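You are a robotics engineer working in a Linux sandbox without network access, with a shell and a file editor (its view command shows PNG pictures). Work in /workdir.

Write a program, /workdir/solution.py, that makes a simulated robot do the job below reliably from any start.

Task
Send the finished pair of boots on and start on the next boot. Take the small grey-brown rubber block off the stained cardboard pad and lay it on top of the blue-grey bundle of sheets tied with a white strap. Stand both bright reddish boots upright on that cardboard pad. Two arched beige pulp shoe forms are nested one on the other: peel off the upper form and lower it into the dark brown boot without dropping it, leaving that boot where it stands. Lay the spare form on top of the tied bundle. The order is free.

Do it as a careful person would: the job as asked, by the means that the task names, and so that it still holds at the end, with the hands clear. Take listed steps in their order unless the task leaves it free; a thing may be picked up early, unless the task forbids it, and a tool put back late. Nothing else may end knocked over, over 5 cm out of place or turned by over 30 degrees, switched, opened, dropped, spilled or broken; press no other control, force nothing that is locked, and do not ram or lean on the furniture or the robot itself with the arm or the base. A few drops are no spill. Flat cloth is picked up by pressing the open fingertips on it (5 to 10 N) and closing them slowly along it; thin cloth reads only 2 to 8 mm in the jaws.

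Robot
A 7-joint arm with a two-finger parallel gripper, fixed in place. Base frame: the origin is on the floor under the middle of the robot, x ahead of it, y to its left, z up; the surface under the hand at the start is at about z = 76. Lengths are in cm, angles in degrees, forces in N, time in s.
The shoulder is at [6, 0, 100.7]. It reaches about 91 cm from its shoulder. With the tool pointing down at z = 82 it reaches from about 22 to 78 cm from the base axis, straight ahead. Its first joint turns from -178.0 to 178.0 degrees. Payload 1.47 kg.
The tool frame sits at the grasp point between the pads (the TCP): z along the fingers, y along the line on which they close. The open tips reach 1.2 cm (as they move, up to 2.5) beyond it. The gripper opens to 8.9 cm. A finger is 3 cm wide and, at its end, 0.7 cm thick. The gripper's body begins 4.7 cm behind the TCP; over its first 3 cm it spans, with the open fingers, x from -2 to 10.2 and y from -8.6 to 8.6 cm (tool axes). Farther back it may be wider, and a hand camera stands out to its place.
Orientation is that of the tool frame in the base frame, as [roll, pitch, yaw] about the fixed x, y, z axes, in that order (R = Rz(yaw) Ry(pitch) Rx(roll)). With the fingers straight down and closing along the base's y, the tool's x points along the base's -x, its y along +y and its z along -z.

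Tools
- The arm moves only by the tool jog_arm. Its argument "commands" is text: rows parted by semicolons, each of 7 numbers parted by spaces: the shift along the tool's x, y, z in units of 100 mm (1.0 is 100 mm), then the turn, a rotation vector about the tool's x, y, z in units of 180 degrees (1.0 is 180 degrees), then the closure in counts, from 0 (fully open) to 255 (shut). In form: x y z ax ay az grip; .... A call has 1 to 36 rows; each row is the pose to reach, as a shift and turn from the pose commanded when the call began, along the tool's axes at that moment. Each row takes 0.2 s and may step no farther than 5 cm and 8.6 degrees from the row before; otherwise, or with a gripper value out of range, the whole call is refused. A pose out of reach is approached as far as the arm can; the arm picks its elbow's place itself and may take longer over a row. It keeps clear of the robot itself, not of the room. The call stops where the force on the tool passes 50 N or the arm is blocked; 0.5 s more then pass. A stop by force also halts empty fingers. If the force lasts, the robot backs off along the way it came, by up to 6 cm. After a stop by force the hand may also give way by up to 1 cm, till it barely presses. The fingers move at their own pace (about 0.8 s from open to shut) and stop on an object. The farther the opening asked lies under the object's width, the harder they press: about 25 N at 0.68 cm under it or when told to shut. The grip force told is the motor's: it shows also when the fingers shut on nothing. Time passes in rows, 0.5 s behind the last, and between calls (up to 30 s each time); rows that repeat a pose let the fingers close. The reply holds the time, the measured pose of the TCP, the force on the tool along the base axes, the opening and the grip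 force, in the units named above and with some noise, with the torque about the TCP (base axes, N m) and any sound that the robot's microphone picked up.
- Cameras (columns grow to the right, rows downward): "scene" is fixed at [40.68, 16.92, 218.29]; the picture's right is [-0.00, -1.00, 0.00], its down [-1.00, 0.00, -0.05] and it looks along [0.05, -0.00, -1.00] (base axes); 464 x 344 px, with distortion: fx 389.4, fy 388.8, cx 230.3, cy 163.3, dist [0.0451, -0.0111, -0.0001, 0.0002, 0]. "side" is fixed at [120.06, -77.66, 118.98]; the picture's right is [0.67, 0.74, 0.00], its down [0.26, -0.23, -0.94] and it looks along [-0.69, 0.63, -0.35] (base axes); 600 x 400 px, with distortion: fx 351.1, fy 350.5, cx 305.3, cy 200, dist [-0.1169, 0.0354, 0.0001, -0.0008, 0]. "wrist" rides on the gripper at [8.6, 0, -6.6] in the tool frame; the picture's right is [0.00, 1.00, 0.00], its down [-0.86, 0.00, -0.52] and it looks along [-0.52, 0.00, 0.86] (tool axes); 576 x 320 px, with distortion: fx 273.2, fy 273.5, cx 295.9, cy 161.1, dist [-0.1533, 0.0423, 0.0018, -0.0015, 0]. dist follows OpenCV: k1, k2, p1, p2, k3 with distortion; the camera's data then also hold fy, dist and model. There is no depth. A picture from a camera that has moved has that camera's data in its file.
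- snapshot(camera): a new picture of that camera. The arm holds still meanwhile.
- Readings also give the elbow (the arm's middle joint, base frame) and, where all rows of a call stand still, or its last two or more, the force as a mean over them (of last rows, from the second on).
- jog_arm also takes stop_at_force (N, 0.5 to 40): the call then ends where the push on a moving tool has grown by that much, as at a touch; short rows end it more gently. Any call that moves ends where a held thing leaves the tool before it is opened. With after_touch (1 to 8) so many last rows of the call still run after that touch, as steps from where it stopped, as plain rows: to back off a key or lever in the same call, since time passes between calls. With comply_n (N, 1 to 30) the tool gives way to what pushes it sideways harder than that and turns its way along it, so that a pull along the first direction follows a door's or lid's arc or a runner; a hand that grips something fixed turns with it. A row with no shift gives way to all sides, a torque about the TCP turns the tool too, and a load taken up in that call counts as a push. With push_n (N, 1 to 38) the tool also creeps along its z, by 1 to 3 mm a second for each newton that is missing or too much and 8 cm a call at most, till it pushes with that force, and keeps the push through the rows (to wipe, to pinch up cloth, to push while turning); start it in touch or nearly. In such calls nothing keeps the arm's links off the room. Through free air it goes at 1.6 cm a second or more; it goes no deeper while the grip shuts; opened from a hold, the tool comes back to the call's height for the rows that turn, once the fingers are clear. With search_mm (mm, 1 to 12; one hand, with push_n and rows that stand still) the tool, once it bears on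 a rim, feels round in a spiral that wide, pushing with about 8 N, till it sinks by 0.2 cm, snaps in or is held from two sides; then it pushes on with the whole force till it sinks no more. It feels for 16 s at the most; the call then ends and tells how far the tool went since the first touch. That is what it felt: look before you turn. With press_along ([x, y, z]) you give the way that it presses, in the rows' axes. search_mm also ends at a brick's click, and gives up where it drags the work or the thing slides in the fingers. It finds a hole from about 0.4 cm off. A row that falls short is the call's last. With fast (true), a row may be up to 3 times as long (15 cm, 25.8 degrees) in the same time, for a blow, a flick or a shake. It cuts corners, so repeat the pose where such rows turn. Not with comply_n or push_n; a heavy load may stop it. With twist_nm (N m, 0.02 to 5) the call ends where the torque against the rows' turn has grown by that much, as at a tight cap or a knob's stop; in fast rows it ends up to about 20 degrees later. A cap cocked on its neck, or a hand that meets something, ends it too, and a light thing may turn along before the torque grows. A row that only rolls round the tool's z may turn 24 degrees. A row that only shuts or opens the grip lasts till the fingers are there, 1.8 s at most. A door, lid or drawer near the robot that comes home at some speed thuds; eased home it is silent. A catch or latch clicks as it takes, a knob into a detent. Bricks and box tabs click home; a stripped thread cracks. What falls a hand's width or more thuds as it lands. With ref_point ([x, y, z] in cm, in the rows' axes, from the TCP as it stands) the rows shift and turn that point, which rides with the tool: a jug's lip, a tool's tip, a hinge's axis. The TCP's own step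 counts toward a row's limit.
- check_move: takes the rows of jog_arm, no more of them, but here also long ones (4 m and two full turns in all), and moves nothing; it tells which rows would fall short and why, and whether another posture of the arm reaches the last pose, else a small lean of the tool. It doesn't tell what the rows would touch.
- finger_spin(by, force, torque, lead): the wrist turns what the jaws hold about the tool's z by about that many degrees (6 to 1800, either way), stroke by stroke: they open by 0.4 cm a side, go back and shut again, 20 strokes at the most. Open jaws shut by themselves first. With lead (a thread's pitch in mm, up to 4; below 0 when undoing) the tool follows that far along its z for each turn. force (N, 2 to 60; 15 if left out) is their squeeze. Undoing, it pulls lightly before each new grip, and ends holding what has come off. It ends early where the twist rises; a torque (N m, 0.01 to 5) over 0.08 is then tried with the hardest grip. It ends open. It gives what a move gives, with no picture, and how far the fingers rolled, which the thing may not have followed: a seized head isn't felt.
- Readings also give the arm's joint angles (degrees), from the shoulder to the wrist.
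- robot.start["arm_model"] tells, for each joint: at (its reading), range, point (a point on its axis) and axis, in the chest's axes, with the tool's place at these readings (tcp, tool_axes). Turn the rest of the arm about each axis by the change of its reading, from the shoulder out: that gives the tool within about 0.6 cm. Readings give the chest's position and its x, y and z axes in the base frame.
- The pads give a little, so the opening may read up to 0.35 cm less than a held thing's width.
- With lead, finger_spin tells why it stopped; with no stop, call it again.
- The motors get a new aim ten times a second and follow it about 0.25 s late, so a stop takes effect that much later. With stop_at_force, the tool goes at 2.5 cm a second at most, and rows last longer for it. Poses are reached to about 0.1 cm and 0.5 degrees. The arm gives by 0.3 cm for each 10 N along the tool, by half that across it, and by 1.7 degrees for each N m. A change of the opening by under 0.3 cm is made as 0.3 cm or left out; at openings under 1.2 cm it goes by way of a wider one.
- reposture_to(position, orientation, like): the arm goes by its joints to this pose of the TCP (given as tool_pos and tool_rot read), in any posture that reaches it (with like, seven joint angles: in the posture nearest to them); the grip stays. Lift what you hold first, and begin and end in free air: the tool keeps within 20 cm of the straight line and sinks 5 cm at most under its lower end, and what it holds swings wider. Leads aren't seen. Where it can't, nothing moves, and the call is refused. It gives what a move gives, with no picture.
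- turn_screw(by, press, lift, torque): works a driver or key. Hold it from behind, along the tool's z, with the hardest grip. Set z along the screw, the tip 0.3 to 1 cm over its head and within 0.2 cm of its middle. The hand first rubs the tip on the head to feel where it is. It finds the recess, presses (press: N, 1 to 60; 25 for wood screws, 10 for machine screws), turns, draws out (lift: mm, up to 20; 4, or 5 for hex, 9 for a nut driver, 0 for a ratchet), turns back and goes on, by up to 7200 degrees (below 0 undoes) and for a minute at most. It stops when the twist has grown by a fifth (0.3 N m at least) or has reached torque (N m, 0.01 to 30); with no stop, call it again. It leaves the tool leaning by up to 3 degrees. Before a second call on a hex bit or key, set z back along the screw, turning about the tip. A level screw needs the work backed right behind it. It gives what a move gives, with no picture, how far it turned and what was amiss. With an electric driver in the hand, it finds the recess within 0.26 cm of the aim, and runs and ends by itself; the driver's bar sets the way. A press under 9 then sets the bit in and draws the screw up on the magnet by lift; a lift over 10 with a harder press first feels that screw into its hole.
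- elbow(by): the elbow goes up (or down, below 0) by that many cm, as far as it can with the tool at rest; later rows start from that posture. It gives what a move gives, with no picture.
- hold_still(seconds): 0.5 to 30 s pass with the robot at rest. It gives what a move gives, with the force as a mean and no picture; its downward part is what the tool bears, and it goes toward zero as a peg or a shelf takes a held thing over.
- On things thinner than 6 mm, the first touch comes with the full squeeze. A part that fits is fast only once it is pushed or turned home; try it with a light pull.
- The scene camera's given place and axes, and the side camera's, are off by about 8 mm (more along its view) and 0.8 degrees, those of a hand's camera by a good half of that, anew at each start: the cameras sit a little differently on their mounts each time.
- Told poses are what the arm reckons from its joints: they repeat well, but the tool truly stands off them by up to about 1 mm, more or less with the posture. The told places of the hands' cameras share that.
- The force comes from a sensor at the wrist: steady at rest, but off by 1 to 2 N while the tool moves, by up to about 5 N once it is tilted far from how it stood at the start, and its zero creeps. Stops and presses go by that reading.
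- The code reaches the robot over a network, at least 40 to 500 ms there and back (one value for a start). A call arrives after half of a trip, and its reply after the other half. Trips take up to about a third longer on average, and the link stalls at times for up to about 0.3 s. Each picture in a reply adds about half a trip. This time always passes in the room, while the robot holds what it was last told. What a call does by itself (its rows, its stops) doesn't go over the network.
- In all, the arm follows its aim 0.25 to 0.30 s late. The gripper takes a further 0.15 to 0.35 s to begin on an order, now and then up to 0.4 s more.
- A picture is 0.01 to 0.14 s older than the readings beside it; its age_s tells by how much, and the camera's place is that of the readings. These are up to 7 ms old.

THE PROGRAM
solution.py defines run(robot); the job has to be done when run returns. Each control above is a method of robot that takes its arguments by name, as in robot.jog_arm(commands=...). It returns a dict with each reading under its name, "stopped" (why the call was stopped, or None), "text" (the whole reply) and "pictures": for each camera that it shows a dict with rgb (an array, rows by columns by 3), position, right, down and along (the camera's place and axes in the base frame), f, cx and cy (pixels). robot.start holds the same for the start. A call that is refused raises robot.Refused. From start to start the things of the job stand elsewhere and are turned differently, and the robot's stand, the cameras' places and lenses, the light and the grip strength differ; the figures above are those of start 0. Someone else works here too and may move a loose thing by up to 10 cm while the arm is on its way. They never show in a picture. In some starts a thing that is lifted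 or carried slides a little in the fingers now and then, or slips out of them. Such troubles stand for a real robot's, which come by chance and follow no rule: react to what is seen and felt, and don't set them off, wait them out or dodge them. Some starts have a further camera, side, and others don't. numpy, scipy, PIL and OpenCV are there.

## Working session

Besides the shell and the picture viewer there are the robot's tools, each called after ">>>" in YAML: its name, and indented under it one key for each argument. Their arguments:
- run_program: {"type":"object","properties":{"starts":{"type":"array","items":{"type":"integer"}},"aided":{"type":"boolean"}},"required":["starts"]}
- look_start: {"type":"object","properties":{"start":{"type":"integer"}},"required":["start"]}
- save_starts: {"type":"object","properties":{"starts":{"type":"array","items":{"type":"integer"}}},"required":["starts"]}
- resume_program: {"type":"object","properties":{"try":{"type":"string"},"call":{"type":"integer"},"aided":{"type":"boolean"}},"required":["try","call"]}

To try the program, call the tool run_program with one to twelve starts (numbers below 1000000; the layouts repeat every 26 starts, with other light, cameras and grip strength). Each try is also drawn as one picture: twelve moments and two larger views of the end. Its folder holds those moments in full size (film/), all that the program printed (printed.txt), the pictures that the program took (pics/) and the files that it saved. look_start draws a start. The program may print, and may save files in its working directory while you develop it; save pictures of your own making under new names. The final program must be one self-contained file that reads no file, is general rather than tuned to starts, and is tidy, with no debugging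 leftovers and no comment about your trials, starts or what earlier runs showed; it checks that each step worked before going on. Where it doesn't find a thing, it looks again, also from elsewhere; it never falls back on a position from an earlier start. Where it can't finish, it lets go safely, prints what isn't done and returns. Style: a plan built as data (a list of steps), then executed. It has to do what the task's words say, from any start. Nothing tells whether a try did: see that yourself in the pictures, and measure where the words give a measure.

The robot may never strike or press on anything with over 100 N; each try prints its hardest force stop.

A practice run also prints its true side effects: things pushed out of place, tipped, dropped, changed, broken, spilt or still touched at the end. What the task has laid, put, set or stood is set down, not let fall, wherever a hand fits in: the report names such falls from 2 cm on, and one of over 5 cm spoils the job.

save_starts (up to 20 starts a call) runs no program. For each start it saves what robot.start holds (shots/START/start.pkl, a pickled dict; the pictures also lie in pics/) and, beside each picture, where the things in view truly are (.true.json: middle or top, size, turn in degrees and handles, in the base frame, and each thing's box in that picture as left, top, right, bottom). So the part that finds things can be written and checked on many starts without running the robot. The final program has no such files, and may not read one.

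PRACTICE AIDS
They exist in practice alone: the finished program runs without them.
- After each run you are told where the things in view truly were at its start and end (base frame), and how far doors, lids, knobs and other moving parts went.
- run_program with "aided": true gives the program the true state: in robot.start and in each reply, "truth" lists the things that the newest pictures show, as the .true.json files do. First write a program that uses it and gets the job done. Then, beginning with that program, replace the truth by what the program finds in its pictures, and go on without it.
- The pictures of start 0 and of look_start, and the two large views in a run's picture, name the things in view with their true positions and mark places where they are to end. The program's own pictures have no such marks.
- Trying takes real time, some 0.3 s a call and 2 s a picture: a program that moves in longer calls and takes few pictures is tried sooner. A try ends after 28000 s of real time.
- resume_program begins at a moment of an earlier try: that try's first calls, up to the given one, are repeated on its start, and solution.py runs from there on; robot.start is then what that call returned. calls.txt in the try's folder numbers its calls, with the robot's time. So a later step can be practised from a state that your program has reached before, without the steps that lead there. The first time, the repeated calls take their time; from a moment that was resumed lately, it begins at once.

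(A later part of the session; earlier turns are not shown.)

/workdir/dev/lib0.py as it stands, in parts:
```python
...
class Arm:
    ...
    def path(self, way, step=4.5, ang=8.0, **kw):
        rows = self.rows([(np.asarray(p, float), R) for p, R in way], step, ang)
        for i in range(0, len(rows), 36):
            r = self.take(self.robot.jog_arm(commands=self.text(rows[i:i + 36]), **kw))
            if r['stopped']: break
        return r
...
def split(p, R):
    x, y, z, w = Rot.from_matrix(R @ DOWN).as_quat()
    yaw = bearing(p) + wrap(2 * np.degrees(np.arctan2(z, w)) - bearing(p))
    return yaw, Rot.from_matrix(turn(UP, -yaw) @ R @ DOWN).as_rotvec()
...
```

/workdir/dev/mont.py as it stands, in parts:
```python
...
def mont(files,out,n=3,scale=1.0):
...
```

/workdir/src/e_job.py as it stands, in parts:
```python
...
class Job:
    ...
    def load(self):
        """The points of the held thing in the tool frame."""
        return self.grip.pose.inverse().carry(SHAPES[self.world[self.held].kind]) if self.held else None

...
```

>>> run_program:
  starts: [1040,1041,1042,1043,1044,1045,1046,1047,1048,1049,1050,1051]

```text
start 1040: the program ran to its end; ended at 310 s after 174 calls; force stops 0; side effects: none; picture: runs/045_start1040/film.png
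truly, at the start (base frame, cm): crepe rubber block middle [77.9, -29.9, 77.0], turned 78.0 degrees; tied sheet bundle top [38.3, 59.0, 81.5], turned 107.0 degrees; reddish right boot middle [38.4, -26.3, 85.8], turned -23.0 degrees; stained cardboard pad middle [75.5, -17.1, 75.7], turned 78.0 degrees; reddish left boot middle [40.5, -16.9, 85.9], turned -16.0 degrees; pulp shoe form middle [35.7, -41.1, 81.3], turned 10.0 degrees; dark right boot middle [38.4, 16.5, 85.8], turned 43.0 degrees; pulp shoe form middle [35.7, -41.1, 80.9], turned 10.0 degrees
truly, at the end (base frame, cm): crepe rubber block middle [33.3, 66.5, 82.6], turned 138.0 degrees; tied sheet bundle top [38.3, 59.0, 81.5], turned 107.0 degrees; reddish right boot middle [74.1, -23.5, 85.7], turned 38.0 degrees; stained cardboard pad middle [75.5, -17.1, 75.7], turned 78.0 degrees; reddish left boot middle [78.0, -6.2, 85.7], turned 30.0 degrees; pulp shoe form middle [37.0, 14.9, 86.9], turned 42.0 degrees; dark right boot middle [38.4, 16.5, 85.8], turned 43.0 degrees; pulp shoe form middle [39.9, 51.7, 86.4], turned 48.0 degrees
truly, parts that move: ledge stop button slides from 0 (shut) to 4 (open) mm: -0 at the start, -0 to -0 on the way, -0 at the end
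!GRIP 118 upper form [ 0.  0. -0.  0. -0.  0.]
All done.

start 1041: the program ran to its end; ended at 780 s after 548 calls; force stops 0; side effects: form next on the floor; form next was dropped, not set down; picture: runs/045_start1041/film.png
truly, at the start (base frame, cm): crepe rubber block middle [43.1, -66.8, 77.0], turned 41.0 degrees; tied sheet bundle top [71.2, 17.6, 81.5], turned -140.0 degrees; reddish right boot middle [15.6, -38.7, 85.8], turned -68.0 degrees; stained cardboard pad middle [48.9, -55.2, 75.7], turned 41.0 degrees; reddish left boot middle [23.8, -33.5, 85.9], turned -61.0 degrees; pulp shoe form middle [3.3, -47.2, 81.3], turned -35.0 degrees; dark right boot middle [36.6, -17.6, 85.8], turned -70.0 degrees; pulp shoe form middle [3.3, -47.2, 80.9], turned -35.0 degrees
truly, at the end (base frame, cm): crepe rubber block middle [79.8, 22.8, 82.6], turned 130.0 degrees; tied sheet bundle top [71.2, 17.6, 81.5], turned -140.0 degrees; reddish right boot middle [43.9, -59.6, 85.7], turned 2.0 degrees; stained cardboard pad middle [49.0, -55.1, 75.7], turned 41.0 degrees; reddish left boot middle [57.4, -48.2, 85.7], turned -6.0 degrees; pulp shoe form middle [18.8, 37.6, 1.4], turned -173.0 degrees; dark right boot middle [36.6, -17.6, 85.8], turned -70.0 degrees; pulp shoe form middle [3.5, -42.6, 80.9], turned -63.0 degrees
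truly, parts that move: ledge stop button slides from 0 (shut) to 4 (open) mm: -0 at the start, -0 to -0 on the way, -0 at the end
Setback in 'lower the upper form into the dark boot': the arm was stopped: the form does not go down the shaft.
!UNSEEN 169 upper form
Setback in 'lower the upper form into the dark boot': the upper form is not where it was.
!SOUND 170 fingers<recover ['heard: thud']
!UNSEEN 237 upper form
Setback in 'lower the upper form into the dark boot': the upper form is not where it was.
!MOVED 253 upper form [-38.6 -61.9   0. ]
!MOVED 253 spare form [-38.6 -61.9   0. ]
!GRIP 273 upper form [ 0.4  0.   0.9  0.4 -2.1 -0.6]
!UNSEEN 275 spare form
!STOP 298 fingers<close_gently<has_hold<expect_free<pick stopped in row 1: the held thing left the tool; the commanded pose is 
Setback in 'lower the upper form into the dark boot': the upper form is not in the fingers.
Putting off 'lay the spare form on the bundle': the upper form still sits on it.
!GRIP 349 upper form [ 0.2  0.   0.7  0.2 -2.  -1.2]
!UNSEEN 352 spare form
!STOP 375 fingers<close_gently<has_hold<expect_free<pick stopped in row 1: the held thing left the tool; the commanded pose is 
Setback in 'lower the upper form into the dark boot': the upper form is not in the fingers.
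!GRIP 417 upper form [ 0.2  0.   0.8  0.4 -1.7 -0.9]
!UNSEEN 420 spare form
!STOP 443 fingers<close_gently<has_hold<expect_free<pick stopped in row 1: the held thing left the tool; the commanded pose is 
Setback in 'lower the upper form into the dark boot': the upper form is not in the fingers.
Putting off 'lay the spare form on the bundle': the upper form still sits on it.
Not done: lower the upper form into the dark boot.
Not done: lay the spare form on the bundle.

start 1042: the program ran to its end; ended at 313 s after 169 calls; force stops 0; side effects: none; picture: runs/045_start1042/film.png
truly, at the start (base frame, cm): crepe rubber block middle [42.6, -67.9, 77.0], turned 42.0 degrees; tied sheet bundle top [71.9, 25.0, 81.5], turned 3.0 degrees; reddish right boot middle [22.6, -31.6, 85.8], turned -68.0 degrees; stained cardboard pad middle [48.1, -56.1, 75.7], turned 42.0 degrees; reddish left boot middle [30.8, -26.4, 85.9], turned -61.0 degrees; pulp shoe form middle [10.4, -40.2, 81.3], turned -35.0 degrees; dark right boot middle [48.1, -5.7, 85.8], turned 137.0 degrees; pulp shoe form middle [10.3, -40.1, 80.9], turned -35.0 degrees
truly, at the end (base frame, cm): crepe rubber block middle [82.1, 23.6, 82.6], turned 93.0 degrees; tied sheet bundle top [71.9, 25.0, 81.5], turned 3.0 degrees; reddish right boot middle [42.8, -60.8, 85.7], turned 3.0 degrees; stained cardboard pad middle [48.1, -56.2, 75.7], turned 42.0 degrees; reddish left boot middle [56.3, -48.9, 85.7], turned -4.0 degrees; pulp shoe form middle [49.6, -7.0, 86.7], turned 137.0 degrees; dark right boot middle [48.1, -5.7, 85.8], turned 137.0 degrees; pulp shoe form middle [66.0, 24.7, 86.4], turned -131.0 degrees
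!GRIP 150 spare form [ 0. -0. -0. -0.  0. -0.]
All done.

start 1043: the program ran to its end; ended at 257 s after 155 calls; force stops 0; side effects: none; picture: runs/045_start1043/film.png
truly, at the start (base frame, cm): crepe rubber block middle [70.0, 7.0, 77.0], turned -90.0 degrees; tied sheet bundle top [46.3, 60.5, 81.5], turned 86.0 degrees; reddish right boot middle [48.4, -11.3, 85.8], turned -23.0 degrees; stained cardboard pad middle [75.0, -5.0, 75.7], turned -90.0 degrees; reddish left boot middle [50.5, -1.9, 85.9], turned -16.0 degrees; pulp shoe form middle [45.7, -26.1, 81.3], turned 10.0 degrees; dark right boot middle [47.9, 16.1, 85.8], turned 10.0 degrees; pulp shoe form middle [45.7, -26.1, 80.9], turned 10.0 degrees
truly, at the end (base frame, cm): crepe rubber block middle [44.4, 68.9, 82.6], turned 41.0 degrees; tied sheet bundle top [46.3, 60.5, 81.5], turned 86.0 degrees; reddish right boot middle [75.2, -14.8, 85.7], turned -51.0 degrees; stained cardboard pad middle [75.0, -5.0, 75.7], turned -90.0 degrees; reddish left boot middle [75.1, 4.8, 85.7], turned -51.0 degrees; pulp shoe form middle [46.1, 15.7, 86.7], turned 10.0 degrees; dark right boot middle [47.9, 16.1, 85.8], turned 10.0 degrees; pulp shoe form middle [45.7, 52.9, 86.4], turned 27.0 degrees
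!GRIP 136 spare form [ 0.  0. -0. -0.  0. -0.]
All done.

start 1044: the program ran to its end; ended at 287 s after 154 calls; force stops 0; side effects: none; picture: runs/045_start1044/film.png
truly, at the start (base frame, cm): crepe rubber block middle [75.1, -19.7, 77.0], turned 95.0 degrees; tied sheet bundle top [37.3, 55.1, 81.5], turned 73.0 degrees; reddish right boot middle [38.4, -16.4, 85.8], turned -23.0 degrees; stained cardboard pad middle [69.1, -8.1, 75.7], turned 95.0 degrees; reddish left boot middle [40.5, -7.0, 85.9], turned -15.0 degrees; pulp shoe form middle [35.7, -31.1, 81.3], turned 10.0 degrees; dark right boot middle [37.9, 11.1, 85.8], turned 10.0 degrees; pulp shoe form middle [35.7, -31.1, 80.9], turned 10.0 degrees
truly, at the end (base frame, cm): crepe rubber block middle [42.1, 64.4, 82.6], turned 164.0 degrees; tied sheet bundle top [37.3, 55.1, 81.5], turned 73.0 degrees; reddish right boot middle [70.3, -18.0, 85.7], turned -47.0 degrees; stained cardboard pad middle [69.1, -8.1, 75.7], turned 95.0 degrees; reddish left boot middle [68.0, 2.0, 85.7], turned -50.0 degrees; pulp shoe form middle [36.1, 10.7, 86.7], turned 11.0 degrees; dark right boot middle [37.9, 11.1, 85.8], turned 10.0 degrees; pulp shoe form middle [35.5, 49.6, 86.4], turned -151.0 degrees
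!GRIP 47 first boot [ 0.  0. -0. -0.  0.  0.]
!GRIP 136 spare form [ 0. -0. -0.  0. -0.  0.]
All done.

start 1045: the program ran to its end; ended at 294 s after 166 calls; force stops 0; side effects: none; picture: runs/045_start1045/film.png
truly, at the start (base frame, cm): crepe rubber block middle [76.1, -47.7, 77.0], turned 67.0 degrees; tied sheet bundle top [32.3, 29.1, 81.5], turned -129.0 degrees; reddish right boot middle [33.4, -41.3, 85.8], turned -23.0 degrees; stained cardboard pad middle [76.2, -34.7, 75.7], turned 67.0 degrees; reddish left boot middle [35.5, -31.9, 85.9], turned -16.0 degrees; pulp shoe form middle [30.7, -56.1, 81.3], turned 10.0 degrees; dark right boot middle [32.9, -13.9, 85.8], turned 10.0 degrees; pulp shoe form middle [30.7, -56.1, 80.9], turned 10.0 degrees
truly, at the end (base frame, cm): crepe rubber block middle [37.2, 38.7, 82.6], turned 141.0 degrees; tied sheet bundle top [32.3, 29.1, 81.5], turned -129.0 degrees; reddish right boot middle [73.4, -41.8, 85.7], turned 31.0 degrees; stained cardboard pad middle [76.2, -34.7, 75.7], turned 67.0 degrees; reddish left boot middle [81.0, -24.5, 85.7], turned 24.0 degrees; pulp shoe form middle [31.0, -14.5, 86.7], turned 9.0 degrees; dark right boot middle [32.9, -13.9, 85.8], turned 10.0 degrees; pulp shoe form middle [28.6, 24.9, 86.4], turned -173.0 degrees
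!GRIP 146 spare form [ 0. -0. -0.  0. -0.  0.]
All done.

start 1046: the program ran to its end; ended at 379 s after 197 calls; force stops 0; side effects: none; picture: runs/045_start1046/film.png
truly, at the start (base frame, cm): crepe rubber block middle [77.3, 49.9, 77.0], turned 143.0 degrees; tied sheet bundle top [2.0, 57.3, 81.5], turned -38.0 degrees; reddish right boot middle [49.3, 12.0, 85.8], turned 22.0 degrees; stained cardboard pad middle [64.8, 53.2, 75.7], turned 143.0 degrees; reddish left boot middle [44.1, 20.2, 85.9], turned 29.0 degrees; pulp shoe form middle [57.8, -0.2, 81.3], turned 55.0 degrees; dark right boot middle [26.4, 35.5, 85.8], turned -132.0 degrees; pulp shoe form middle [57.8, -0.3, 80.9], turned 55.0 degrees
truly, at the end (base frame, cm): crepe rubber block middle [-5.7, 60.9, 82.6], turned 173.0 degrees; tied sheet bundle top [2.0, 57.3, 81.5], turned -38.0 degrees; reddish right boot middle [71.3, 48.1, 85.7], turned -3.0 degrees; stained cardboard pad middle [64.8, 53.2, 75.7], turned 143.0 degrees; reddish left boot middle [56.2, 60.2, 85.7], turned 9.0 degrees; pulp shoe form middle [27.6, 37.0, 86.7], turned -131.0 degrees; dark right boot middle [26.4, 35.5, 85.8], turned -132.0 degrees; pulp shoe form middle [8.2, 52.6, 86.4], turned -97.0 degrees
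!UNSEEN 65 second boot
Setback in 'stand the other reddish boot on the pad': the second boot is not where it was.
!GRIP 179 spare form [ 0. -0. -0.  0.  0. -0.]
All done.

start 1047: the program ran to its end; ended at 315 s after 164 calls; force stops 0; side effects: none; picture: runs/045_start1047/film.png
truly, at the start (base frame, cm): crepe rubber block middle [49.7, -63.6, 77.0], turned -157.0 degrees; tied sheet bundle top [64.0, 4.9, 81.5], turned -2.0 degrees; reddish right boot middle [15.6, -45.8, 85.8], turned -68.0 degrees; stained cardboard pad middle [40.7, -72.9, 75.7], turned -157.0 degrees; reddish left boot middle [23.8, -40.6, 85.9], turned -61.0 degrees; pulp shoe form middle [3.3, -54.3, 81.3], turned -35.0 degrees; dark right boot middle [34.9, -27.4, 85.8], turned -49.0 degrees
truly, at the end (base frame, cm): crepe rubber block middle [74.4, 2.8, 82.6], turned -92.0 degrees; tied sheet bundle top [64.0, 4.9, 81.5], turned -2.0 degrees; reddish right boot middle [33.6, -75.8, 85.7], turned -19.0 degrees; stained cardboard pad middle [40.7, -72.9, 75.7], turned -157.0 degrees; reddish left boot middle [49.3, -69.5, 85.7], turned -28.0 degrees; pulp shoe form middle [33.5, -26.0, 86.7], turned -49.0 degrees; dark right boot middle [34.8, -27.4, 85.8], turned -49.0 degrees; pulp shoe form middle [58.5, 5.3, 86.4], turned -136.0 degrees
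!GRIP 143 spare form [ 0. -0. -0. -0.  0.  0.]
All done.

start 1048: the program ran to its end; ended at 323 s after 160 calls; force stops 0; side effects: none; picture: runs/045_start1048/film.png
truly, at the start (base frame, cm): crepe rubber block middle [56.5, -59.3, 77.0], turned 51.0 degrees; tied sheet bundle top [66.9, 13.4, 81.5], turned -116.0 degrees; reddish right boot middle [15.6, -38.7, 85.8], turned -68.0 degrees; stained cardboard pad middle [60.2, -46.9, 75.7], turned 51.0 degrees; reddish left boot middle [23.8, -33.5, 85.9], turned -61.0 degrees; pulp shoe form middle [3.3, -47.2, 81.3], turned -35.0 degrees; dark right boot middle [34.6, -18.9, 85.8], turned -35.0 degrees; pulp shoe form middle [3.3, -47.2, 80.9], turned -35.0 degrees
truly, at the end (base frame, cm): crepe rubber block middle [68.7, 21.7, 82.6], turned 94.0 degrees; tied sheet bundle top [66.9, 13.4, 81.5], turned -116.0 degrees; reddish right boot middle [54.0, -54.6, 85.7], turned 11.0 degrees; stained cardboard pad middle [60.2, -46.9, 75.7], turned 51.0 degrees; reddish left boot middle [66.7, -39.3, 85.7], turned 12.0 degrees; pulp shoe form middle [33.1, -17.9, 86.7], turned -35.0 degrees; dark right boot middle [34.6, -18.9, 85.8], turned -35.0 degrees; pulp shoe form middle [63.3, 6.3, 86.4], turned 4.0 degrees
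All done.

start 1049: the program ran to its end; ended at 259 s after 156 calls; force stops 0; side effects: none; picture: runs/045_start1049/film.png
truly, at the start (base frame, cm): crepe rubber block middle [57.4, -56.4, 77.0], turned -121.0 degrees; tied sheet bundle top [56.6, 1.8, 81.5], turned -125.0 degrees; reddish right boot middle [12.0, -49.3, 85.8], turned -68.0 degrees; stained cardboard pad middle [55.4, -69.2, 75.7], turned -121.0 degrees; reddish left boot middle [20.2, -44.1, 85.9], turned -61.0 degrees; pulp shoe form middle [-0.2, -57.8, 81.3], turned -35.0 degrees; dark right boot middle [31.1, -29.5, 85.8], turned -35.0 degrees
truly, at the end (base frame, cm): crepe rubber block middle [59.8, 9.8, 82.6], turned -95.0 degrees; tied sheet bundle top [56.6, 1.8, 81.5], turned -125.0 degrees; reddish right boot middle [52.4, -74.8, 85.7], turned -86.0 degrees; stained cardboard pad middle [55.4, -69.2, 75.7], turned -121.0 degrees; reddish left boot middle [62.6, -58.2, 85.7], turned -67.0 degrees; pulp shoe form middle [29.6, -28.6, 86.6], turned -35.0 degrees; dark right boot middle [31.1, -29.5, 85.8], turned -35.0 degrees; pulp shoe form middle [52.2, -4.5, 86.4], turned -5.0 degrees
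All done.

start 1050: the program ran to its end; ended at 306 s after 176 calls; force stops 0; side effects: none; picture: runs/045_start1050/film.png
truly, at the start (base frame, cm): crepe rubber block middle [44.2, -75.4, 77.0], turned 66.0 degrees; tied sheet bundle top [76.7, 21.6, 81.5], turned 106.0 degrees; reddish right boot middle [22.7, -31.6, 85.8], turned -68.0 degrees; stained cardboard pad middle [44.6, -62.4, 75.7], turned 66.0 degrees; reddish left boot middle [30.8, -26.4, 85.9], turned -61.0 degrees; pulp shoe form middle [10.4, -40.2, 81.3], turned -35.0 degrees; dark right boot middle [46.4, -3.8, 85.8], turned 138.0 degrees; pulp shoe form middle [10.3, -40.1, 80.9], turned -35.0 degrees
truly, at the end (base frame, cm): crepe rubber block middle [78.0, 30.6, 82.6], turned 104.0 degrees; tied sheet bundle top [76.7, 21.6, 81.5], turned 106.0 degrees; reddish right boot middle [36.9, -67.6, 85.7], turned -105.0 degrees; stained cardboard pad middle [44.6, -62.4, 75.7], turned 66.0 degrees; reddish left boot middle [49.0, -52.3, 85.7], turned -67.0 degrees; pulp shoe form middle [47.8, -5.0, 86.6], turned 138.0 degrees; dark right boot middle [46.4, -3.8, 85.8], turned 138.0 degrees; pulp shoe form middle [78.2, 14.1, 86.4], turned 165.0 degrees
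All done.

start 1051: the program ran to its end; ended at 281 s after 166 calls; force stops 0; side effects: none; picture: runs/045_start1051/film.png
truly, at the start (base frame, cm): crepe rubber block middle [84.7, -28.1, 77.0], turned 95.0 degrees; tied sheet bundle top [36.3, 51.5, 81.5], turned -46.0 degrees; reddish right boot middle [38.4, -26.3, 85.8], turned -23.0 degrees; stained cardboard pad middle [78.7, -16.5, 75.7], turned 95.0 degrees; reddish left boot middle [40.5, -16.9, 85.9], turned -16.0 degrees; pulp shoe form middle [35.7, -41.1, 81.3], turned 10.0 degrees; dark right boot middle [37.4, 7.7, 85.8], turned -92.0 degrees; pulp shoe form middle [35.7, -41.1, 80.9], turned 10.0 degrees
truly, at the end (base frame, cm): crepe rubber block middle [29.7, 55.7, 82.6], turned 164.0 degrees; tied sheet bundle top [36.3, 51.5, 81.5], turned -46.0 degrees; reddish right boot middle [79.6, -26.6, 85.7], turned -48.0 degrees; stained cardboard pad middle [78.7, -16.5, 75.7], turned 95.0 degrees; reddish left boot middle [77.7, -6.9, 85.7], turned -48.0 degrees; pulp shoe form middle [37.2, 9.6, 86.7], turned -93.0 degrees; dark right boot middle [37.4, 7.7, 85.8], turned -92.0 degrees; pulp shoe form middle [42.2, 45.3, 86.4], turned 74.0 degrees
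All done.
```

```bash
cd /workdir; cat > dev/lg.sh <<'E'
#!/bin/bash
# lg.sh run from to
awk -v a=$2 -v b=$3 '/^[0-9]+ /{p=($1>=a && $1<=b)} p' runs/$1/log.txt | sed -e 's/stained car[^|]*|//; s/ q \[[^]]*\]//; s/<put_into//; s/<put_on//; s/ T \[[^]]*\]//; s/: the force on the tool changed.*/ FORCE/' $4 | awk '/^      /{ if($0==l) next; l=$0} {print}' | cut -c1-${W:-190}
E
chmod +x dev/lg.sh; dev/lg.sh 045_start1041 92 172; echo; dev/lg.sh 045_start1046 0 84 | grep -v '^[0-9]* [cslf]'
```

```text
92 cruise<travel<look_at<peel_off t 179.1 [-12.39, -56.85, 98.21] F [-0.1, 0.4, 0.0] gap 5.36 15.4 
93 picture<look_at<peel_off shot 18
#seen spare form [  3.42 -46.94  76.   -35.16]
94 cruise<travel<look_at t 183.0 [21.63, -42.89, 103.66] F [0.2, 0.6, 0.3] gap 5.36 15.8 
95 square_up<cruise<travel<look_at t 184.3 [21.51, -42.95, 103.75] F [0.1, 0.4, 0.2] gap 5.36 15.8 
96 cruise<travel<look_at t 187.6 [35.89, -15.8, 110.14] F [0.2, 0.2, 0.2] gap 5.36 16.2 
97 cruise<travel<look_at t 190.7 [13.8, 1.37, 114.8] F [0.1, 0.1, 0.3] gap 5.36 14.9 
98 picture<look_at shot 19
99 cruise<travel<look_at t 192.2 [16.56, 1.58, 114.18] F [0.0, 0.0, 0.2] gap 5.36 15.8 
100 picture<look_at shot 20
#seen dark boot [ 36.79 -17.49  76.   -69.16]
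101 cruise<travel t 193.7 [16.66, 1.67, 114.2] F [0.3, 0.0, 0.2] gap 5.36 15.6 
102 picture<check_grip shot 21
#grip upper form [-0.23 -0.01 -0.32  0.42  0.77  0.12]
103 feel_along t 195.3 [16.66, 1.66, 114.2] F [0.0, 0.1, 0.2] gap 5.36 15.1 
104 feel_along t 196.3 [16.66, 1.66, 114.2] F [0.1, 0.0, 0.4] gap 5.36 15.9 
105 line<feel_along t 197.2 [16.66, 1.66, 114.2] F [0.3, -0.1, 0.3] gap 5.36 15.5 
106 line<feel_along t 198.1 [16.66, 1.66, 114.2] F [0.1, -0.1, 0.1] gap 5.36 15.3 
107 line<feel_along t 199.0 [16.66, 1.66, 114.2] F [0.0, -0.1, 0.3] gap 5.36 15.5 
108 line<feel_along t 200.0 [16.66, 1.66, 114.2] F [0.2, -0.1, 0.2] gap 5.36 15.6 
109 line<feel_along t 200.9 [16.66, 1.66, 114.2] F [0.2, -0.1, 0.1] gap 5.36 15.7 
110 line<feel_along t 201.8 [16.66, 1.66, 114.2] F [0.1, 0.0, 0.1] gap 5.36 15.9 
111 line<feel_along t 202.8 [16.66, 1.66, 114.2] F [0.1, 0.0, 0.2] gap 5.36 15.4 
112 line<feel_along t 203.7 [16.66, 1.66, 114.2] F [0.0, 0.0, 0.1] gap 5.36 15.6 
113 line<feel_along t 204.7 [16.66, 1.66, 114.2] F [-0.1, -0.1, 0.3] gap 5.36 15.5 
114 line<feel_along t 205.7 [16.66, 1.66, 114.2] F [0.0, 0.1, -0.1] gap 5.36 15.0 
115 line<feel_along t 206.6 [16.66, 1.66, 114.2] F [0.0, 0.1, 0.2] gap 5.36 15.6 
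116 line<feel_along t 207.6 [16.66, 1.66, 114.2] F [0.1, 0.0, 0.0] gap 5.36 15.4 
117 line<feel_along t 208.5 [16.66, 1.66, 114.2] F [0.0, -0.2, 0.1] gap 5.36 15.6 
118 line<feel_along t 209.4 [16.66, 1.66, 114.2] F [0.1, -0.1, 0.2] gap 5.36 15.1 
119 line<feel_along t 210.3 [16.66, 1.66, 114.2] F [0.2, 0.0, 0.1] gap 5.36 15.0 
120 line<feel_along t 211.3 [16.66, 1.66, 114.2] F [0.0, 0.1, 0.3] gap 5.36 15.3 
121 line<feel_along t 212.4 [16.99, 1.39, 113.85] F [-0.1, 0.1, 0.3] gap 5.36 15.6 
122 line<feel_along t 213.4 [16.99, 1.4, 113.86] F [0.0, 0.0, 0.3] gap 5.36 15.3 
123 picture shot 22
124 put_into t 216.4 [16.89, 1.46, 114.18] F [0.2, -0.1, 0.3] gap 5.36 15.6 
125 put_into t 217.5 [16.89, 1.46, 114.2] F [0.1, -0.1, 0.3] gap 5.36 14.9 
126 cruise<travel<set_down<recover t 224.2 [17.04, 1.57, 114.05] F [0.1, 0.0, 0.1] gap 5.36 15.8 
127 cruise<travel<set_down<recover t 225.3 [17.04, 1.57, 114.06] F [-0.1, 0.0, 0.5] gap 5.36 16.0 
128 cruise<travel<set_down<recover t 226.5 [17.02, 1.45, 113.95] F [-0.2, 0.1, 0.2] gap 5.36 16.1 
129 picture<check_grip<set_down<recover shot 23
#grip upper form [-0.04  0.   -0.07  0.21  0.57 -0.1 ]
130 set_down<recover t 228.0 [17.02, 1.46, 113.97] F [-0.1, 0.2, 0.1] gap 5.36 15.7 
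131 line<recover t 229.3 [17.02, 1.36, 113.76] F [0.3, 0.0, 0.2] gap 5.36 15.4 
132 cruise<travel<survey t 230.5 [17.02, 1.37, 113.76] F [0.2, 0.0, 0.1] gap 5.36 15.7 
133 cruise<travel<survey t 231.6 [17.06, 2.48, 114.23] F [0.0, 0.1, 0.3] gap 5.36 15.3 
134 cruise<travel<survey t 232.7 [17.06, 2.49, 114.23] F [0.1, 0.1, 0.3] gap 5.36 15.6 
135 picture<survey<look_round shot 24
136 cruise<travel<survey t 235.2 [23.58, 9.96, 119.69] F [0.6, 0.5, 0.1] gap 5.36 15.2 
137 cruise<travel<survey t 236.9 [25.6, 12.59, 121.37] F [0.5, 0.3, 0.4] gap 5.36 15.3 
138 picture<survey<look_round shot 25
139 cruise<travel<survey t 238.3 [25.6, 12.59, 121.34] F [0.5, 0.4, -0.1] gap 5.36 15.7 
140 picture<survey<look_round shot 26
141 cruise<travel<survey t 239.8 [25.97, 12.71, 121.51] F [0.3, 0.4, -0.1] gap 5.36 14.9 
142 cruise<travel<survey t 240.9 [25.96, 12.71, 121.51] F [0.3, 0.4, 0.1] gap 5.36 15.7 
143 picture<survey<look_round shot 27
144 cruise<travel<survey t 243.2 [25.96, 12.71, 121.51] F [0.2, 0.2, 0.1] gap 5.36 15.3 
145 cruise<travel<survey t 244.3 [25.97, 12.59, 121.5] F [0.3, 0.4, 0.0] gap 5.36 15.5 
146 cruise<travel<survey t 245.4 [25.98, 12.6, 121.49] F [0.3, 0.3, 0.0] gap 5.36 15.5 
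147 picture<survey<look_round shot 28
148 cruise<travel<survey t 251.1 [25.98, 12.6, 121.49] F [0.2, 0.4, 0.2] gap 5.36 15.1 
149 cruise<travel<survey t 252.2 [25.98, 12.6, 121.49] F [0.4, 0.7, 0.0] gap 5.36 16.0 
150 picture<survey<look_round shot 29
151 cruise<travel<survey t 253.7 [25.98, 12.6, 121.5] F [0.5, 0.6, 0.1] gap 5.36 15.2 
152 cruise<travel<survey t 254.8 [25.98, 12.6, 121.49] F [0.4, 0.4, 0.2] gap 5.36 15.4 
153 picture<survey<look_round shot 30
154 cruise<travel<survey t 256.3 [25.98, 12.6, 121.49] F [0.2, 0.6, 0.0] gap 5.36 16.1 
155 picture<survey<look_round shot 31
156 cruise<travel<survey t 257.7 [25.98, 12.6, 121.49] F [0.4, 0.4, 0.1] gap 5.36 15.2 
157 cruise<travel<survey t 258.8 [25.98, 12.6, 121.49] F [0.4, 0.5, 0.2] gap 5.36 16.0 
158 picture<survey<look_round shot 32
159 cruise<travel<survey t 260.3 [25.98, 12.6, 121.49] F [0.4, 0.4, 0.1] gap 5.36 15.3 
160 cruise<travel<survey t 261.4 [25.98, 12.6, 121.5] F [0.4, 0.6, 0.1] gap 5.36 15.1 
161 picture<survey<look_round shot 33
162 cruise<travel<survey t 262.8 [25.98, 12.6, 121.49] F [0.2, 0.5, 0.2] gap 5.36 15.3 
163 cruise<travel<survey t 264.0 [25.98, 12.6, 121.49] F [0.2, 0.7, 0.1] gap 5.36 15.6 
164 cruise<travel<survey t 265.1 [25.98, 12.6, 121.49] F [0.4, 0.6, 0.1] gap 5.36 15.2 
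165 picture<survey<look_round shot 34
#seen bundle [  71.06   17.79   81.5  -139.88]
#seen block [ 80.21  23.12  81.5  133.91]
#seen dark boot [ 36.76 -17.47  76.   -69.49]
#seen upper form [  3.46 -47.09  76.4  -38.96]
#seen spare form [  3.46 -47.09  76.   -38.96]
166 cruise<travel<look_at<peel_off t 274.7 [25.98, 12.6, 121.5] F [0.4, 0.6, 0.1] gap 5.36 16.3 
167 cruise<travel<look_at<peel_off t 275.8 [25.98, 12.6, 121.49] F [0.4, 0.6, 0.1] gap 5.36 15.4 
168 cruise<travel<look_at<peel_off t 277.0 [25.98, 12.6, 121.49] F [0.2, 0.6, 0.2] gap 5.36 15.5 
169 picture<look_at<peel_off shot 35
170 fingers<recover t 278.9 [25.98, 12.6, 121.49] F [0.2, 0.5, 0.1] gap 6.37 0.2  heard: thud
171 line<recover t 279.8 [25.98, 12.6, 121.49] F [0.5, 0.7, 0.2] gap 6.37 0.0 
172 fingers<recover t 281.3 [25.98, 12.6, 121.49] F [0.4, 0.5, 0.2] gap 8.83 0.1 

3 picture<survey<look_round shot 0
6 picture<survey<look_round shot 1
8 picture<survey<look_round shot 2
11 picture<survey<look_round shot 3
13 picture<survey<look_round shot 4
#seen pad [ 65.21  53.71  75.9  142.53]
#seen bundle [  1.94  57.66  81.5  -38.09]
#seen block [ 78.01  50.47  75.9  136.81]
#seen dark boot [  26.31   36.03   76.   -132.63]
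#seen first boot [44.13 20.59 76.   29.01]
#seen second boot [49.63 12.02 76.   21.03]
#seen upper form [5.846e+01 5.000e-02 7.640e+01 5.143e+01]
#seen spare form [5.846e+01 5.000e-02 7.600e+01 5.143e+01]
23 picture<refresh<pick shot 5
#seen block [ 77.6   49.94  75.9  141.97]
37 picture<refresh shot 6
#seen block [ -5.59  60.92  81.5  172.42]
41 picture<look_at shot 7
#seen pad [ 64.9   53.44  75.9  142.24]
44 picture<refresh<pick shot 8
#seen first boot [43.84 21.48 76.   21.05]
53 picture<check_grip<set_down shot 9
#grip first boot [ 0.02 -0.19 -0.11 -1.92 -0.84  0.82]
58 picture<refresh shot 10
#seen first boot [56.29 60.19 75.9   8.16]
61 picture<look_at shot 11
#seen pad [ 64.89  53.43  75.9  142.27]
65 picture<refresh<pick shot 12
72 picture<survey<look_round shot 13
75 picture<survey<look_round shot 14
77 picture<survey<look_round shot 15
80 picture<survey<look_round shot 16
82 picture<survey<look_round shot 17
#seen pad [ 65.02  53.67  75.9  -36.88]
#seen bundle [  1.95  57.66  81.5  -38.07]
#seen block [ -5.87  61.57  81.5  172.07]
#seen dark boot [  26.31   36.03   76.   -132.64]
#seen first boot [56.41 60.63 76.    9.13]
#seen second boot [48.68 12.54 76.    8.3 ]
#seen upper form [5.842e+01 3.000e-02 7.640e+01 5.138e+01]
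#seen spare form [5.842e+01 3.000e-02 7.600e+01 5.138e+01]
```

```bash
cd /workdir; cat dev/mont.py; cat > dev/sh.py <<'E'
import sys,pickle; sys.path[:0]=['dev','.']
import cv2,numpy as np
from mont import mont
S=pickle.load(open(f'runs/{sys.argv[1]}/myshots.pkl','rb'))
ims=[]
for i in map(int,sys.argv[2].split(',')):
    im=cv2.cvtColor(np.uint8(S[i]['pic']['rgb']),cv2.COLOR_RGB2BGR); cv2.putText(im,f"{i} n{S[i]['n']} {S[i]['tag'][:30]}",(5,15),0,.5,(0,255,255)); ims.append(im)
mont(ims,'dev/m.png',int(sys.argv[3]) if len(sys.argv)>3 else 2,float(sys.argv[4]) if len(sys.argv)>4 else 1.0)
E
```

```text
import sys,glob
from PIL import Image, ImageDraw
def mont(files,out,n=3,scale=1.0):
    ims=[Image.open(f) if isinstance(f,str) else Image.fromarray(f) for f in files]
    w=int(max(i.width for i in ims)*scale);h=int(max(i.height for i in ims)*scale)
    im=Image.new('RGB',(w*n,h*((len(ims)+n-1)//n)))
    for j,i in enumerate(ims):
        i=i.convert('RGB').resize((int(i.width*scale),int(i.height*scale)),Image.LANCZOS)
        if isinstance(files[j],str): ImageDraw.Draw(i).text((3,3),files[j].split('/')[-1],fill=(255,255,0))
        im.paste(i,((j%n)*w,(j//n)*h))
    im.save(out)
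if __name__=='__main__':
    mont(sys.argv[4:],sys.argv[1],int(sys.argv[2]),float(sys.argv[3]))
```

```bash
cd /workdir; grep -E '^(9[4-9]|10[0-4]|12[1-8]|13[3-9]|14[12]|17[0-9]) ' runs/045_start1041/log.txt | sed -e 's/ F .*gap/ gap/' | cut -c1-170; sed -n 96,102p runs/045_start1041/calls.txt | cut -c1-300; grep -E '^(1[4-9]|2[0-9]|3[0-4]) ' runs/045_start1046/log.txt | sed -e 's/ T .*gap/ gap/'| cut -c1-190; python dev/sh.py 045_start1046 2,3,7,8,12,15
```

```text
94 cruise<travel<look_at<put_into t 183.0 [21.63, -42.89, 103.66] gap 5.36 15.8 q [-92, -26, 15, 141, 40, 38, -56] 
95 square_up<cruise<travel<look_at<put_into t 184.3 [21.51, -42.95, 103.75] gap 5.36 15.8 q [-76, -25, 1, 142, 31, 34, -50] 
96 cruise<travel<look_at<put_into t 187.6 [35.89, -15.8, 110.14] gap 5.36 16.2 q [-71, -77, 39, 153, 33, 53, 7] 
97 cruise<travel<look_at<put_into t 190.7 [13.8, 1.37, 114.8] gap 5.36 14.9 q [-46, -115, 23, 143, 4, 104, 24] 
98 picture<look_at<put_into shot 19
99 cruise<travel<look_at<put_into t 192.2 [16.56, 1.58, 114.18] gap 5.36 15.8 q [-43, -109, 28, 143, 6, 102, 31] 
100 picture<look_at<put_into shot 20
101 cruise<travel<put_into t 193.7 [16.66, 1.67, 114.2] gap 5.36 15.6 q [-43, -109, 28, 143, 6, 102, 31] 
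102 picture<check_grip<put_into shot 21
103 feel_along<put_into t 195.3 [16.66, 1.66, 114.2] gap 5.36 15.1 q [-43, -109, 28, 143, 6, 102, 31] 
104 feel_along<put_into t 196.3 [16.66, 1.66, 114.2] gap 5.36 15.9 q [-43, -109, 28, 143, 6, 102, 31] 
121 line<feel_along<put_into t 212.4 [16.99, 1.39, 113.85] gap 5.36 15.6 q [-41, -107, 28, 143, 5, 101, 33] 
122 line<feel_along<put_into t 213.4 [16.99, 1.4, 113.86] gap 5.36 15.3 q [-41, -107, 28, 143, 5, 101, 33] 
123 picture<put_into shot 22
124 put_into t 216.4 [16.89, 1.46, 114.18] gap 5.36 15.6 q [-41, -107, 28, 143, 5, 101, 33] 
125 put_into t 217.5 [16.89, 1.46, 114.2] gap 5.36 14.9 q [-41, -107, 28, 143, 5, 101, 33] 
126 cruise<travel<set_down<recover t 224.2 [17.04, 1.57, 114.05] gap 5.36 15.8 q [-41, -107, 28, 143, 6, 101, 33] 
127 cruise<travel<set_down<recover t 225.3 [17.04, 1.57, 114.06] gap 5.36 16.0 q [-41, -107, 28, 143, 6, 101, 33] 
128 cruise<travel<set_down<recover t 226.5 [17.02, 1.45, 113.95] gap 5.36 16.1 q [-41, -107, 28, 143, 5, 101, 33] 
133 cruise<travel<survey t 231.6 [17.06, 2.48, 114.23] gap 5.36 15.3 q [-41, -108, 27, 142, 7, 102, 30] 
134 cruise<travel<survey t 232.7 [17.06, 2.49, 114.23] gap 5.36 15.6 q [-41, -108, 27, 142, 7, 102, 30] 
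135 picture<survey<look_round shot 24
136 cruise<travel<survey t 235.2 [23.58, 9.96, 119.69] gap 5.36 15.2 q [-45, -98, 22, 132, 26, 97, 9] 
137 cruise<travel<survey t 236.9 [25.6, 12.59, 121.37] gap 5.36 15.3 q [-53, -96, 19, 128, 36, 100, -2] 
138 picture<survey<look_round shot 25
139 cruise<travel<survey t 238.3 [25.6, 12.59, 121.34] gap 5.36 15.7 q [-53, -96, 19, 128, 36, 100, -2] 
141 cruise<travel<survey t 239.8 [25.97, 12.71, 121.51] gap 5.36 14.9 q [-53, -95, 20, 127, 36, 100, -2] 
142 cruise<travel<survey t 240.9 [25.96, 12.71, 121.51] gap 5.36 15.7 q [-53, -95, 20, 127, 36, 100, -2] 
170 fingers<recover t 278.9 [25.98, 12.6, 121.49] gap 6.37 0.2 q [-53, -95, 20, 128, 36, 100, -2]  heard: thud
171 line<recover t 279.8 [25.98, 12.6, 121.49] gap 6.37 0.0 q [-53, -95, 20, 128, 36, 100, -2] 
172 fingers<recover t 281.3 [25.98, 12.6, 121.49] gap 8.83 0.1 q [-53, -95, 20, 128, 36, 100, -2] 
173 cruise<travel<survey t 282.3 [25.98, 12.6, 121.49] gap 8.83 0.0 q [-53, -95, 20, 128, 36, 100, -2] 
174 cruise<travel<survey t 284.0 [23.18, 18.91, 123.88] gap 8.83 0.0 q [-52, -92, 14, 122, 47, 109, -16] 
175 picture<survey<look_round shot 36
176 cruise<travel<survey t 285.5 [23.71, 20.66, 124.47] gap 8.83 0.1 q [-52, -91, 15, 120, 50, 109, -16] 
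177 picture<survey<look_round shot 37
178 cruise<travel<survey t 286.9 [23.7, 20.65, 124.46] gap 8.83 0.1 q [-52, -91, 15, 120, 50, 109, -16] 
179 picture<survey<look_round shot 38
96 187.6 s jog_arm
97 190.7 s jog_arm
98 190.9 s snapshot
99 192.2 s jog_arm
100 192.5 s snapshot
101 193.7 s jog_arm
102 194.2 s snapshot
14 cruise<travel<pick<put_on t 30.8 [17.75, -44.55, 118.57] F [0.7, -0.3, 0.5] gap 8.89 0.1 q [-35, -38, -36, 125, -8, 46, -20] 
15 square_up<cruise<travel<pick<put_on t 32.6 [17.76, -44.49, 118.48] F [0.7, -0.1, 0.0] gap 8.89 0.0 q [-80, -28, -3, 124, 27, 51, -45] 
16 cruise<travel<pick<put_on t 35.7 [49.07, -27.33, 105.63] F [-0.1, 0.1, 0.2] gap 8.89 0.0 q [-49, -19, 15, 138, 53, 23, -63] 
17 square_up<cruise<travel<pick<put_on t 37.1 [49.04, -27.22, 105.58] F [0.0, -0.8, 0.3] gap 8.89 0.1 q [-27, -19, -6, 139, 42, 19, -56] 
18 cruise<travel<pick<put_on t 40.2 [69.45, 7.72, 93.16] F [-0.1, -0.4, 0.5] gap 8.89 0.0 q [4, 18, 6, 113, 100, 8, -110] 
19 cruise<travel<pick<put_on t 44.1 [72.16, 41.46, 85.64] F [-0.4, -0.3, 0.5] gap 8.89 0.1 q [24, 51, 17, 76, 90, 0, -106] 
20 square_up<cruise<travel<pick<put_on t 47.5 [72.31, 41.35, 85.41] F [-0.5, -0.4, 0.3] gap 8.89 0.1 q [10, 54, 30, 89, 7, -11, -36] 
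21 cruise<travel<pick<put_on t 48.5 [71.44, 43.58, 83.64] F [-0.7, 0.3, 0.2] gap 8.89 0.1 q [11, 58, 31, 87, 6, -12, -37] 
22 square_up<cruise<travel<pick<put_on t 50.3 [71.46, 43.58, 83.59] F [-0.6, -0.4, 0.6] gap 8.89 0.0 q [11, 58, 31, 87, 5, -12, -37] 
23 picture<refresh<pick<put_on shot 5
24 fingers<pick<put_on t 51.6 [71.47, 43.57, 83.6] F [-0.3, -0.3, 0.2] gap 8.89 0.1 q [11, 58, 31, 87, 5, -12, -37] 
25 line<pick<put_on t 52.7 [73.58, 44.8, 82.18] F [-0.5, 0.0, 0.3] gap 8.89 0.0 q [13, 63, 29, 74, 4, 2, -38] 
26 line<pick<put_on t 55.9 [76.44, 48.31, 78.71] F [-0.6, 0.0, -0.1] gap 8.89 0.1 q [22, 78, 26, 49, 2, 10, -38] 
27 fingers<pick<put_on t 57.9 [76.47, 48.35, 78.9] F [0.1, -0.7, 4.2] gap 7.28 24.1 q [22, 78, 26, 49, 2, 10, -37] 
28 line<pick<put_on t 59.8 [76.29, 48.35, 81.08] F [-0.7, -0.2, -0.4] gap 7.28 23.2 q [21, 74, 26, 52, 3, 11, -36] 
29 cruise<travel<set_down<put_on t 63.2 [54.76, 66.41, 91.75] F [-0.4, -0.1, -0.7] gap 7.28 24.1 q [42, 52, 16, 73, 3, 8, -20] 
30 square_up<cruise<travel<set_down<put_on t 64.6 [54.78, 66.47, 91.9] F [-0.4, -0.4, -0.4] gap 7.28 23.7 q [49, 51, 8, 72, 24, 9, -34] 
31 cruise<travel<set_down<put_on t 67.9 [18.25, 72.04, 91.48] F [-0.9, -0.3, -1.0] gap 7.28 24.3 q [94, 35, -12, 103, 25, -8, -12] 
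32 cruise<travel<set_down<put_on t 71.3 [-5.91, 59.05, 87.16] F [-0.1, -0.3, -1.2] gap 7.28 23.9 q [119, 28, -1, 123, 64, -30, -35] 
33 set_down<put_on t 73.9 [-5.89, 59.05, 84.54] F [-0.6, -0.2, 0.4] gap 7.28 24.0 q [115, 31, 2, 124, 56, -33, -28] stopped in row 10: the force on the tool changed by as much as was asked; 
34 fingers<let_go<set_down<put_on t 75.5 [-5.88, 59.05, 84.54] F [-0.4, -0.3, 0.0] gap 8.89 0.0 q [115, 31, 2, 124, 56, -33, -28] 
```

View /workdir/dev/m.png

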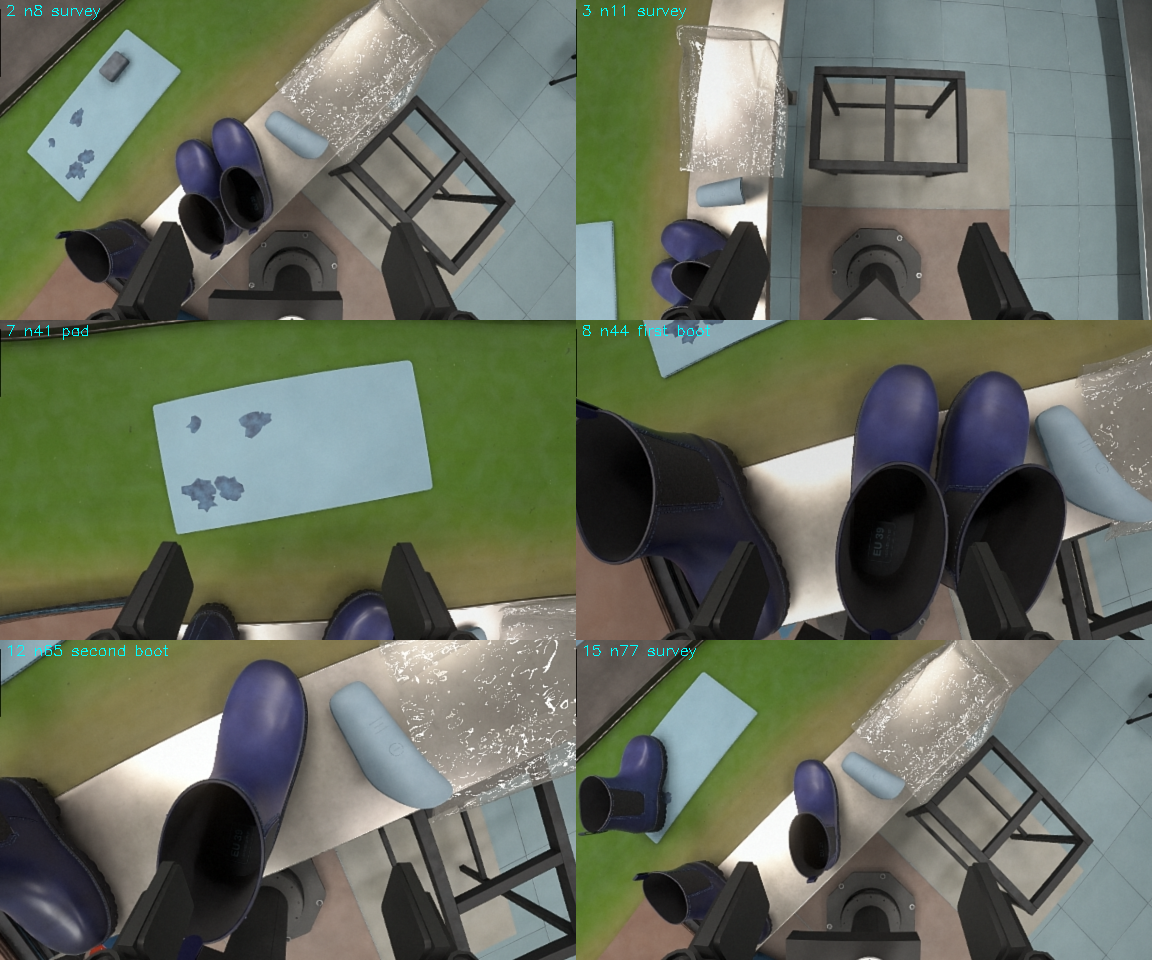

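```bash
cd /workdir; sed -i "s/im=cv2.cvtColor(np.uint8(S\[i\]\['pic'\]\['rgb'\]),cv2.COLOR_RGB2BGR)/im=np.uint8(S[i]['pic']['rgb']).copy()/" dev/sh.py; cat dev/body.py | head -50; cat dev/jumps.py; python - <<'E'
import pickle
s=pickle.load(open('/workdir/shots/0/start.pkl','rb')); print(s['arm_model'])
E
```

```text
import sys; sys.path.insert(0,'dev')
from lib0 import *; from cam import *; from mont import mont
def spheres(k,q):
    p,R,P,W=k.fk(np.array(q))
    S,E,Wr=P[1],P[3],P[5]
    f0=Wr-34.25*W[4]
    caps=[(S+12*W[2],P[2]-6*W[2],5),(P[2]-6*W[2],E,5),(E,E+7*W[3],5),(E+7*W[3],f0+5*W[4]+6*W[3],4.6),(f0+5*W[4]+6*W[3],f0+12*W[4],4.4),(f0+12*W[4],Wr-13*W[4],4.2),(Wr-13*W[4],Wr-7*W[4]+6*W[5],3),(Wr-7*W[4]+6*W[5],Wr+5*W[5],3),(Wr+4*W[5],Wr-2*W[5],4.6),(Wr,p-24.7*R[:,2],4.6),(p-24.7*R[:,2],p-9*R[:,2],4.2),(p+R@[-5.5,0,-13],p+R@[-5.5,0,-11],2),(p+R@[9,0,-7.5],p+R@[9,0,-7.5],2)]
    return caps
ims=[]
for i,c in [(1,'scene'),(4,'scene'),(7,'scene'),(1,'side'),(2,'side'),(8,'side')]:
    s=pickle.load(open(f'shots/{i}/start.pkl','rb')); k=Kin(s); cam=Cam(s['pictures'][c]); im=cam.rgb.copy(); m=np.zeros(im.shape[:2],np.uint8)
    for a,b,r in spheres(k,s['joint angles']):
        for t in np.linspace(0,1,12):
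            x=a+t*(b-a); uv=cam.proj(x)[0]; cv2.circle(m,tuple(int(v) for v in uv),int(cam.K[0,0]*r/((x-cam.o)@cam.C[:,2])),1,-1)
    cv2.drawContours(im,cv2.findContours(m,cv2.RETR_LIST,1)[0],-1,(255,0,255)); ims.append(im[:344,:464])
mont(ims,'dev/m.png',3,1.1)
import sys,glob,pickle,re,numpy as np
for f in sorted(sum([glob.glob(a+'/log.txt') for a in sys.argv[1:]],[])):
    last={}; head=''; out=[]; gap=8.8
    for l in open(f):
        if not l.startswith('   '):
            head=l; pg=gap
            m=re.search(r'gap ([\d.]+)',l); gap=float(m.group(1)) if m else gap
            continue
        for it in l.strip().split(' | '):
            m=re.match(r'(.*) (\[.*\]) y(-?\d+) t(\d+)',it)
            if not m: continue
            n=m.group(1); c=np.array(eval(m.group(2)))
            if n.startswith('pulp'):
                if 'P' not in last: last['P']=c
                if abs(c[2]-80.9)<.15: n='lower'
                else: continue
            if n in last and np.linalg.norm(c-last[n])>.5 and ((gap>8.5 and pg>8.5) or n[:4] in('dark','stai')): out.append((head.split(' t ')[0],n,last[n].tolist(),c.tolist()))
            last[n]=c
    print(f,out[:4])
{'at': [83.79, -37.76, -39.08, 91.38, -25.68, 117.16, -141.26], 'range': [[-175.0, 175.0], [-116.0, 118.0], [-175.0, 175.0], [-3.0, 181.0], [-175.0, 175.0], [-95.0, 178.0], [-175.0, 175.0]], 'point': [[6.0, 0.0, 0.0], [6.0, 0.0, 0.0], [4.06, -17.84, 23.16], [7.7, -14.99, 25.66], [31.1, -0.55, 47.5], [31.1, -0.55, 47.5], [37.02, 4.2, 37.8]], 'axis': [[0.0, 0.0, 1.0], [-0.9941, 0.1082, 0.0], [-0.0662, -0.6087, 0.7906], [-0.7178, 0.5794, 0.386], [0.6945, 0.5564, 0.4562], [-0.6254, 0.7803, 0.0004], [-0.0005, 0.0001, -1.0]], 'slides': [False, False, False, False, False, False, False], 'tcp': [37.02, 4.21, 22.82], 'tool_axes':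 [[-1.0, 0.0005, 0.0005], [0.0005, 1.0, 0.0001], [-0.0005, 0.0001, -1.0]]}
```

>>> run_program:
  starts: [1046]
  aided: true

```text
start 1046: the program ran to its end; ended at 490 s after 254 calls; force stops 0; side effects: none; picture: runs/046_start1046/film.png
truly, at the start (base frame, cm): crepe rubber block middle [77.3, 49.9, 77.0], turned 143.0 degrees; tied sheet bundle top [2.0, 57.3, 81.5], turned -38.0 degrees; reddish right boot middle [49.3, 12.0, 85.8], turned 22.0 degrees; stained cardboard pad middle [64.8, 53.2, 75.7], turned 143.0 degrees; reddish left boot middle [44.1, 20.2, 85.9], turned 29.0 degrees; pulp shoe form middle [57.8, -0.2, 81.3], turned 55.0 degrees; dark right boot middle [26.4, 35.5, 85.8], turned -132.0 degrees; pulp shoe form middle [57.8, -0.3, 80.9], turned 55.0 degrees
truly, at the end (base frame, cm): crepe rubber block middle [77.7, 49.8, 77.0], turned 143.0 degrees; tied sheet bundle top [2.0, 57.3, 81.5], turned -38.0 degrees; reddish right boot middle [68.1, 44.4, 85.7], turned -32.0 degrees; stained cardboard pad middle [64.8, 53.2, 75.7], turned 143.0 degrees; reddish left boot middle [56.3, 60.2, 85.7], turned 9.0 degrees; pulp shoe form middle [27.6, 37.1, 86.7], turned -131.0 degrees; dark right boot middle [26.4, 35.6, 85.8], turned -131.0 degrees; pulp shoe form middle [6.7, 53.9, 86.4], turned -82.0 degrees
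!STOP 26 line<pick<put_on stopped in row 12: the arm was blocked (forearm on something outside);
Setback in 'lay the rubber block on the bundle': the arm was stopped: stopped in row 12: the arm was blocked (forearm on something outside); the commanded pose is now the measured one.
!STOP 57 line<pick<put_on stopped in row 12: the arm was blocked (forearm on something outside);
Setback in 'lay the rubber block on the bundle': the arm was stopped: stopped in row 12: the arm was blocked (forearm on something outside); the commanded pose is now the measured one.
!GRIP 196 spare form [ 0.  0. -0.  0.  0. -0.]
Putting off 'lay the rubber block on the bundle': the hand cannot get at the block.
Putting off 'lay the rubber block on the bundle': the hand cannot get at the block.
Not done: lay the rubber block on the bundle.
```

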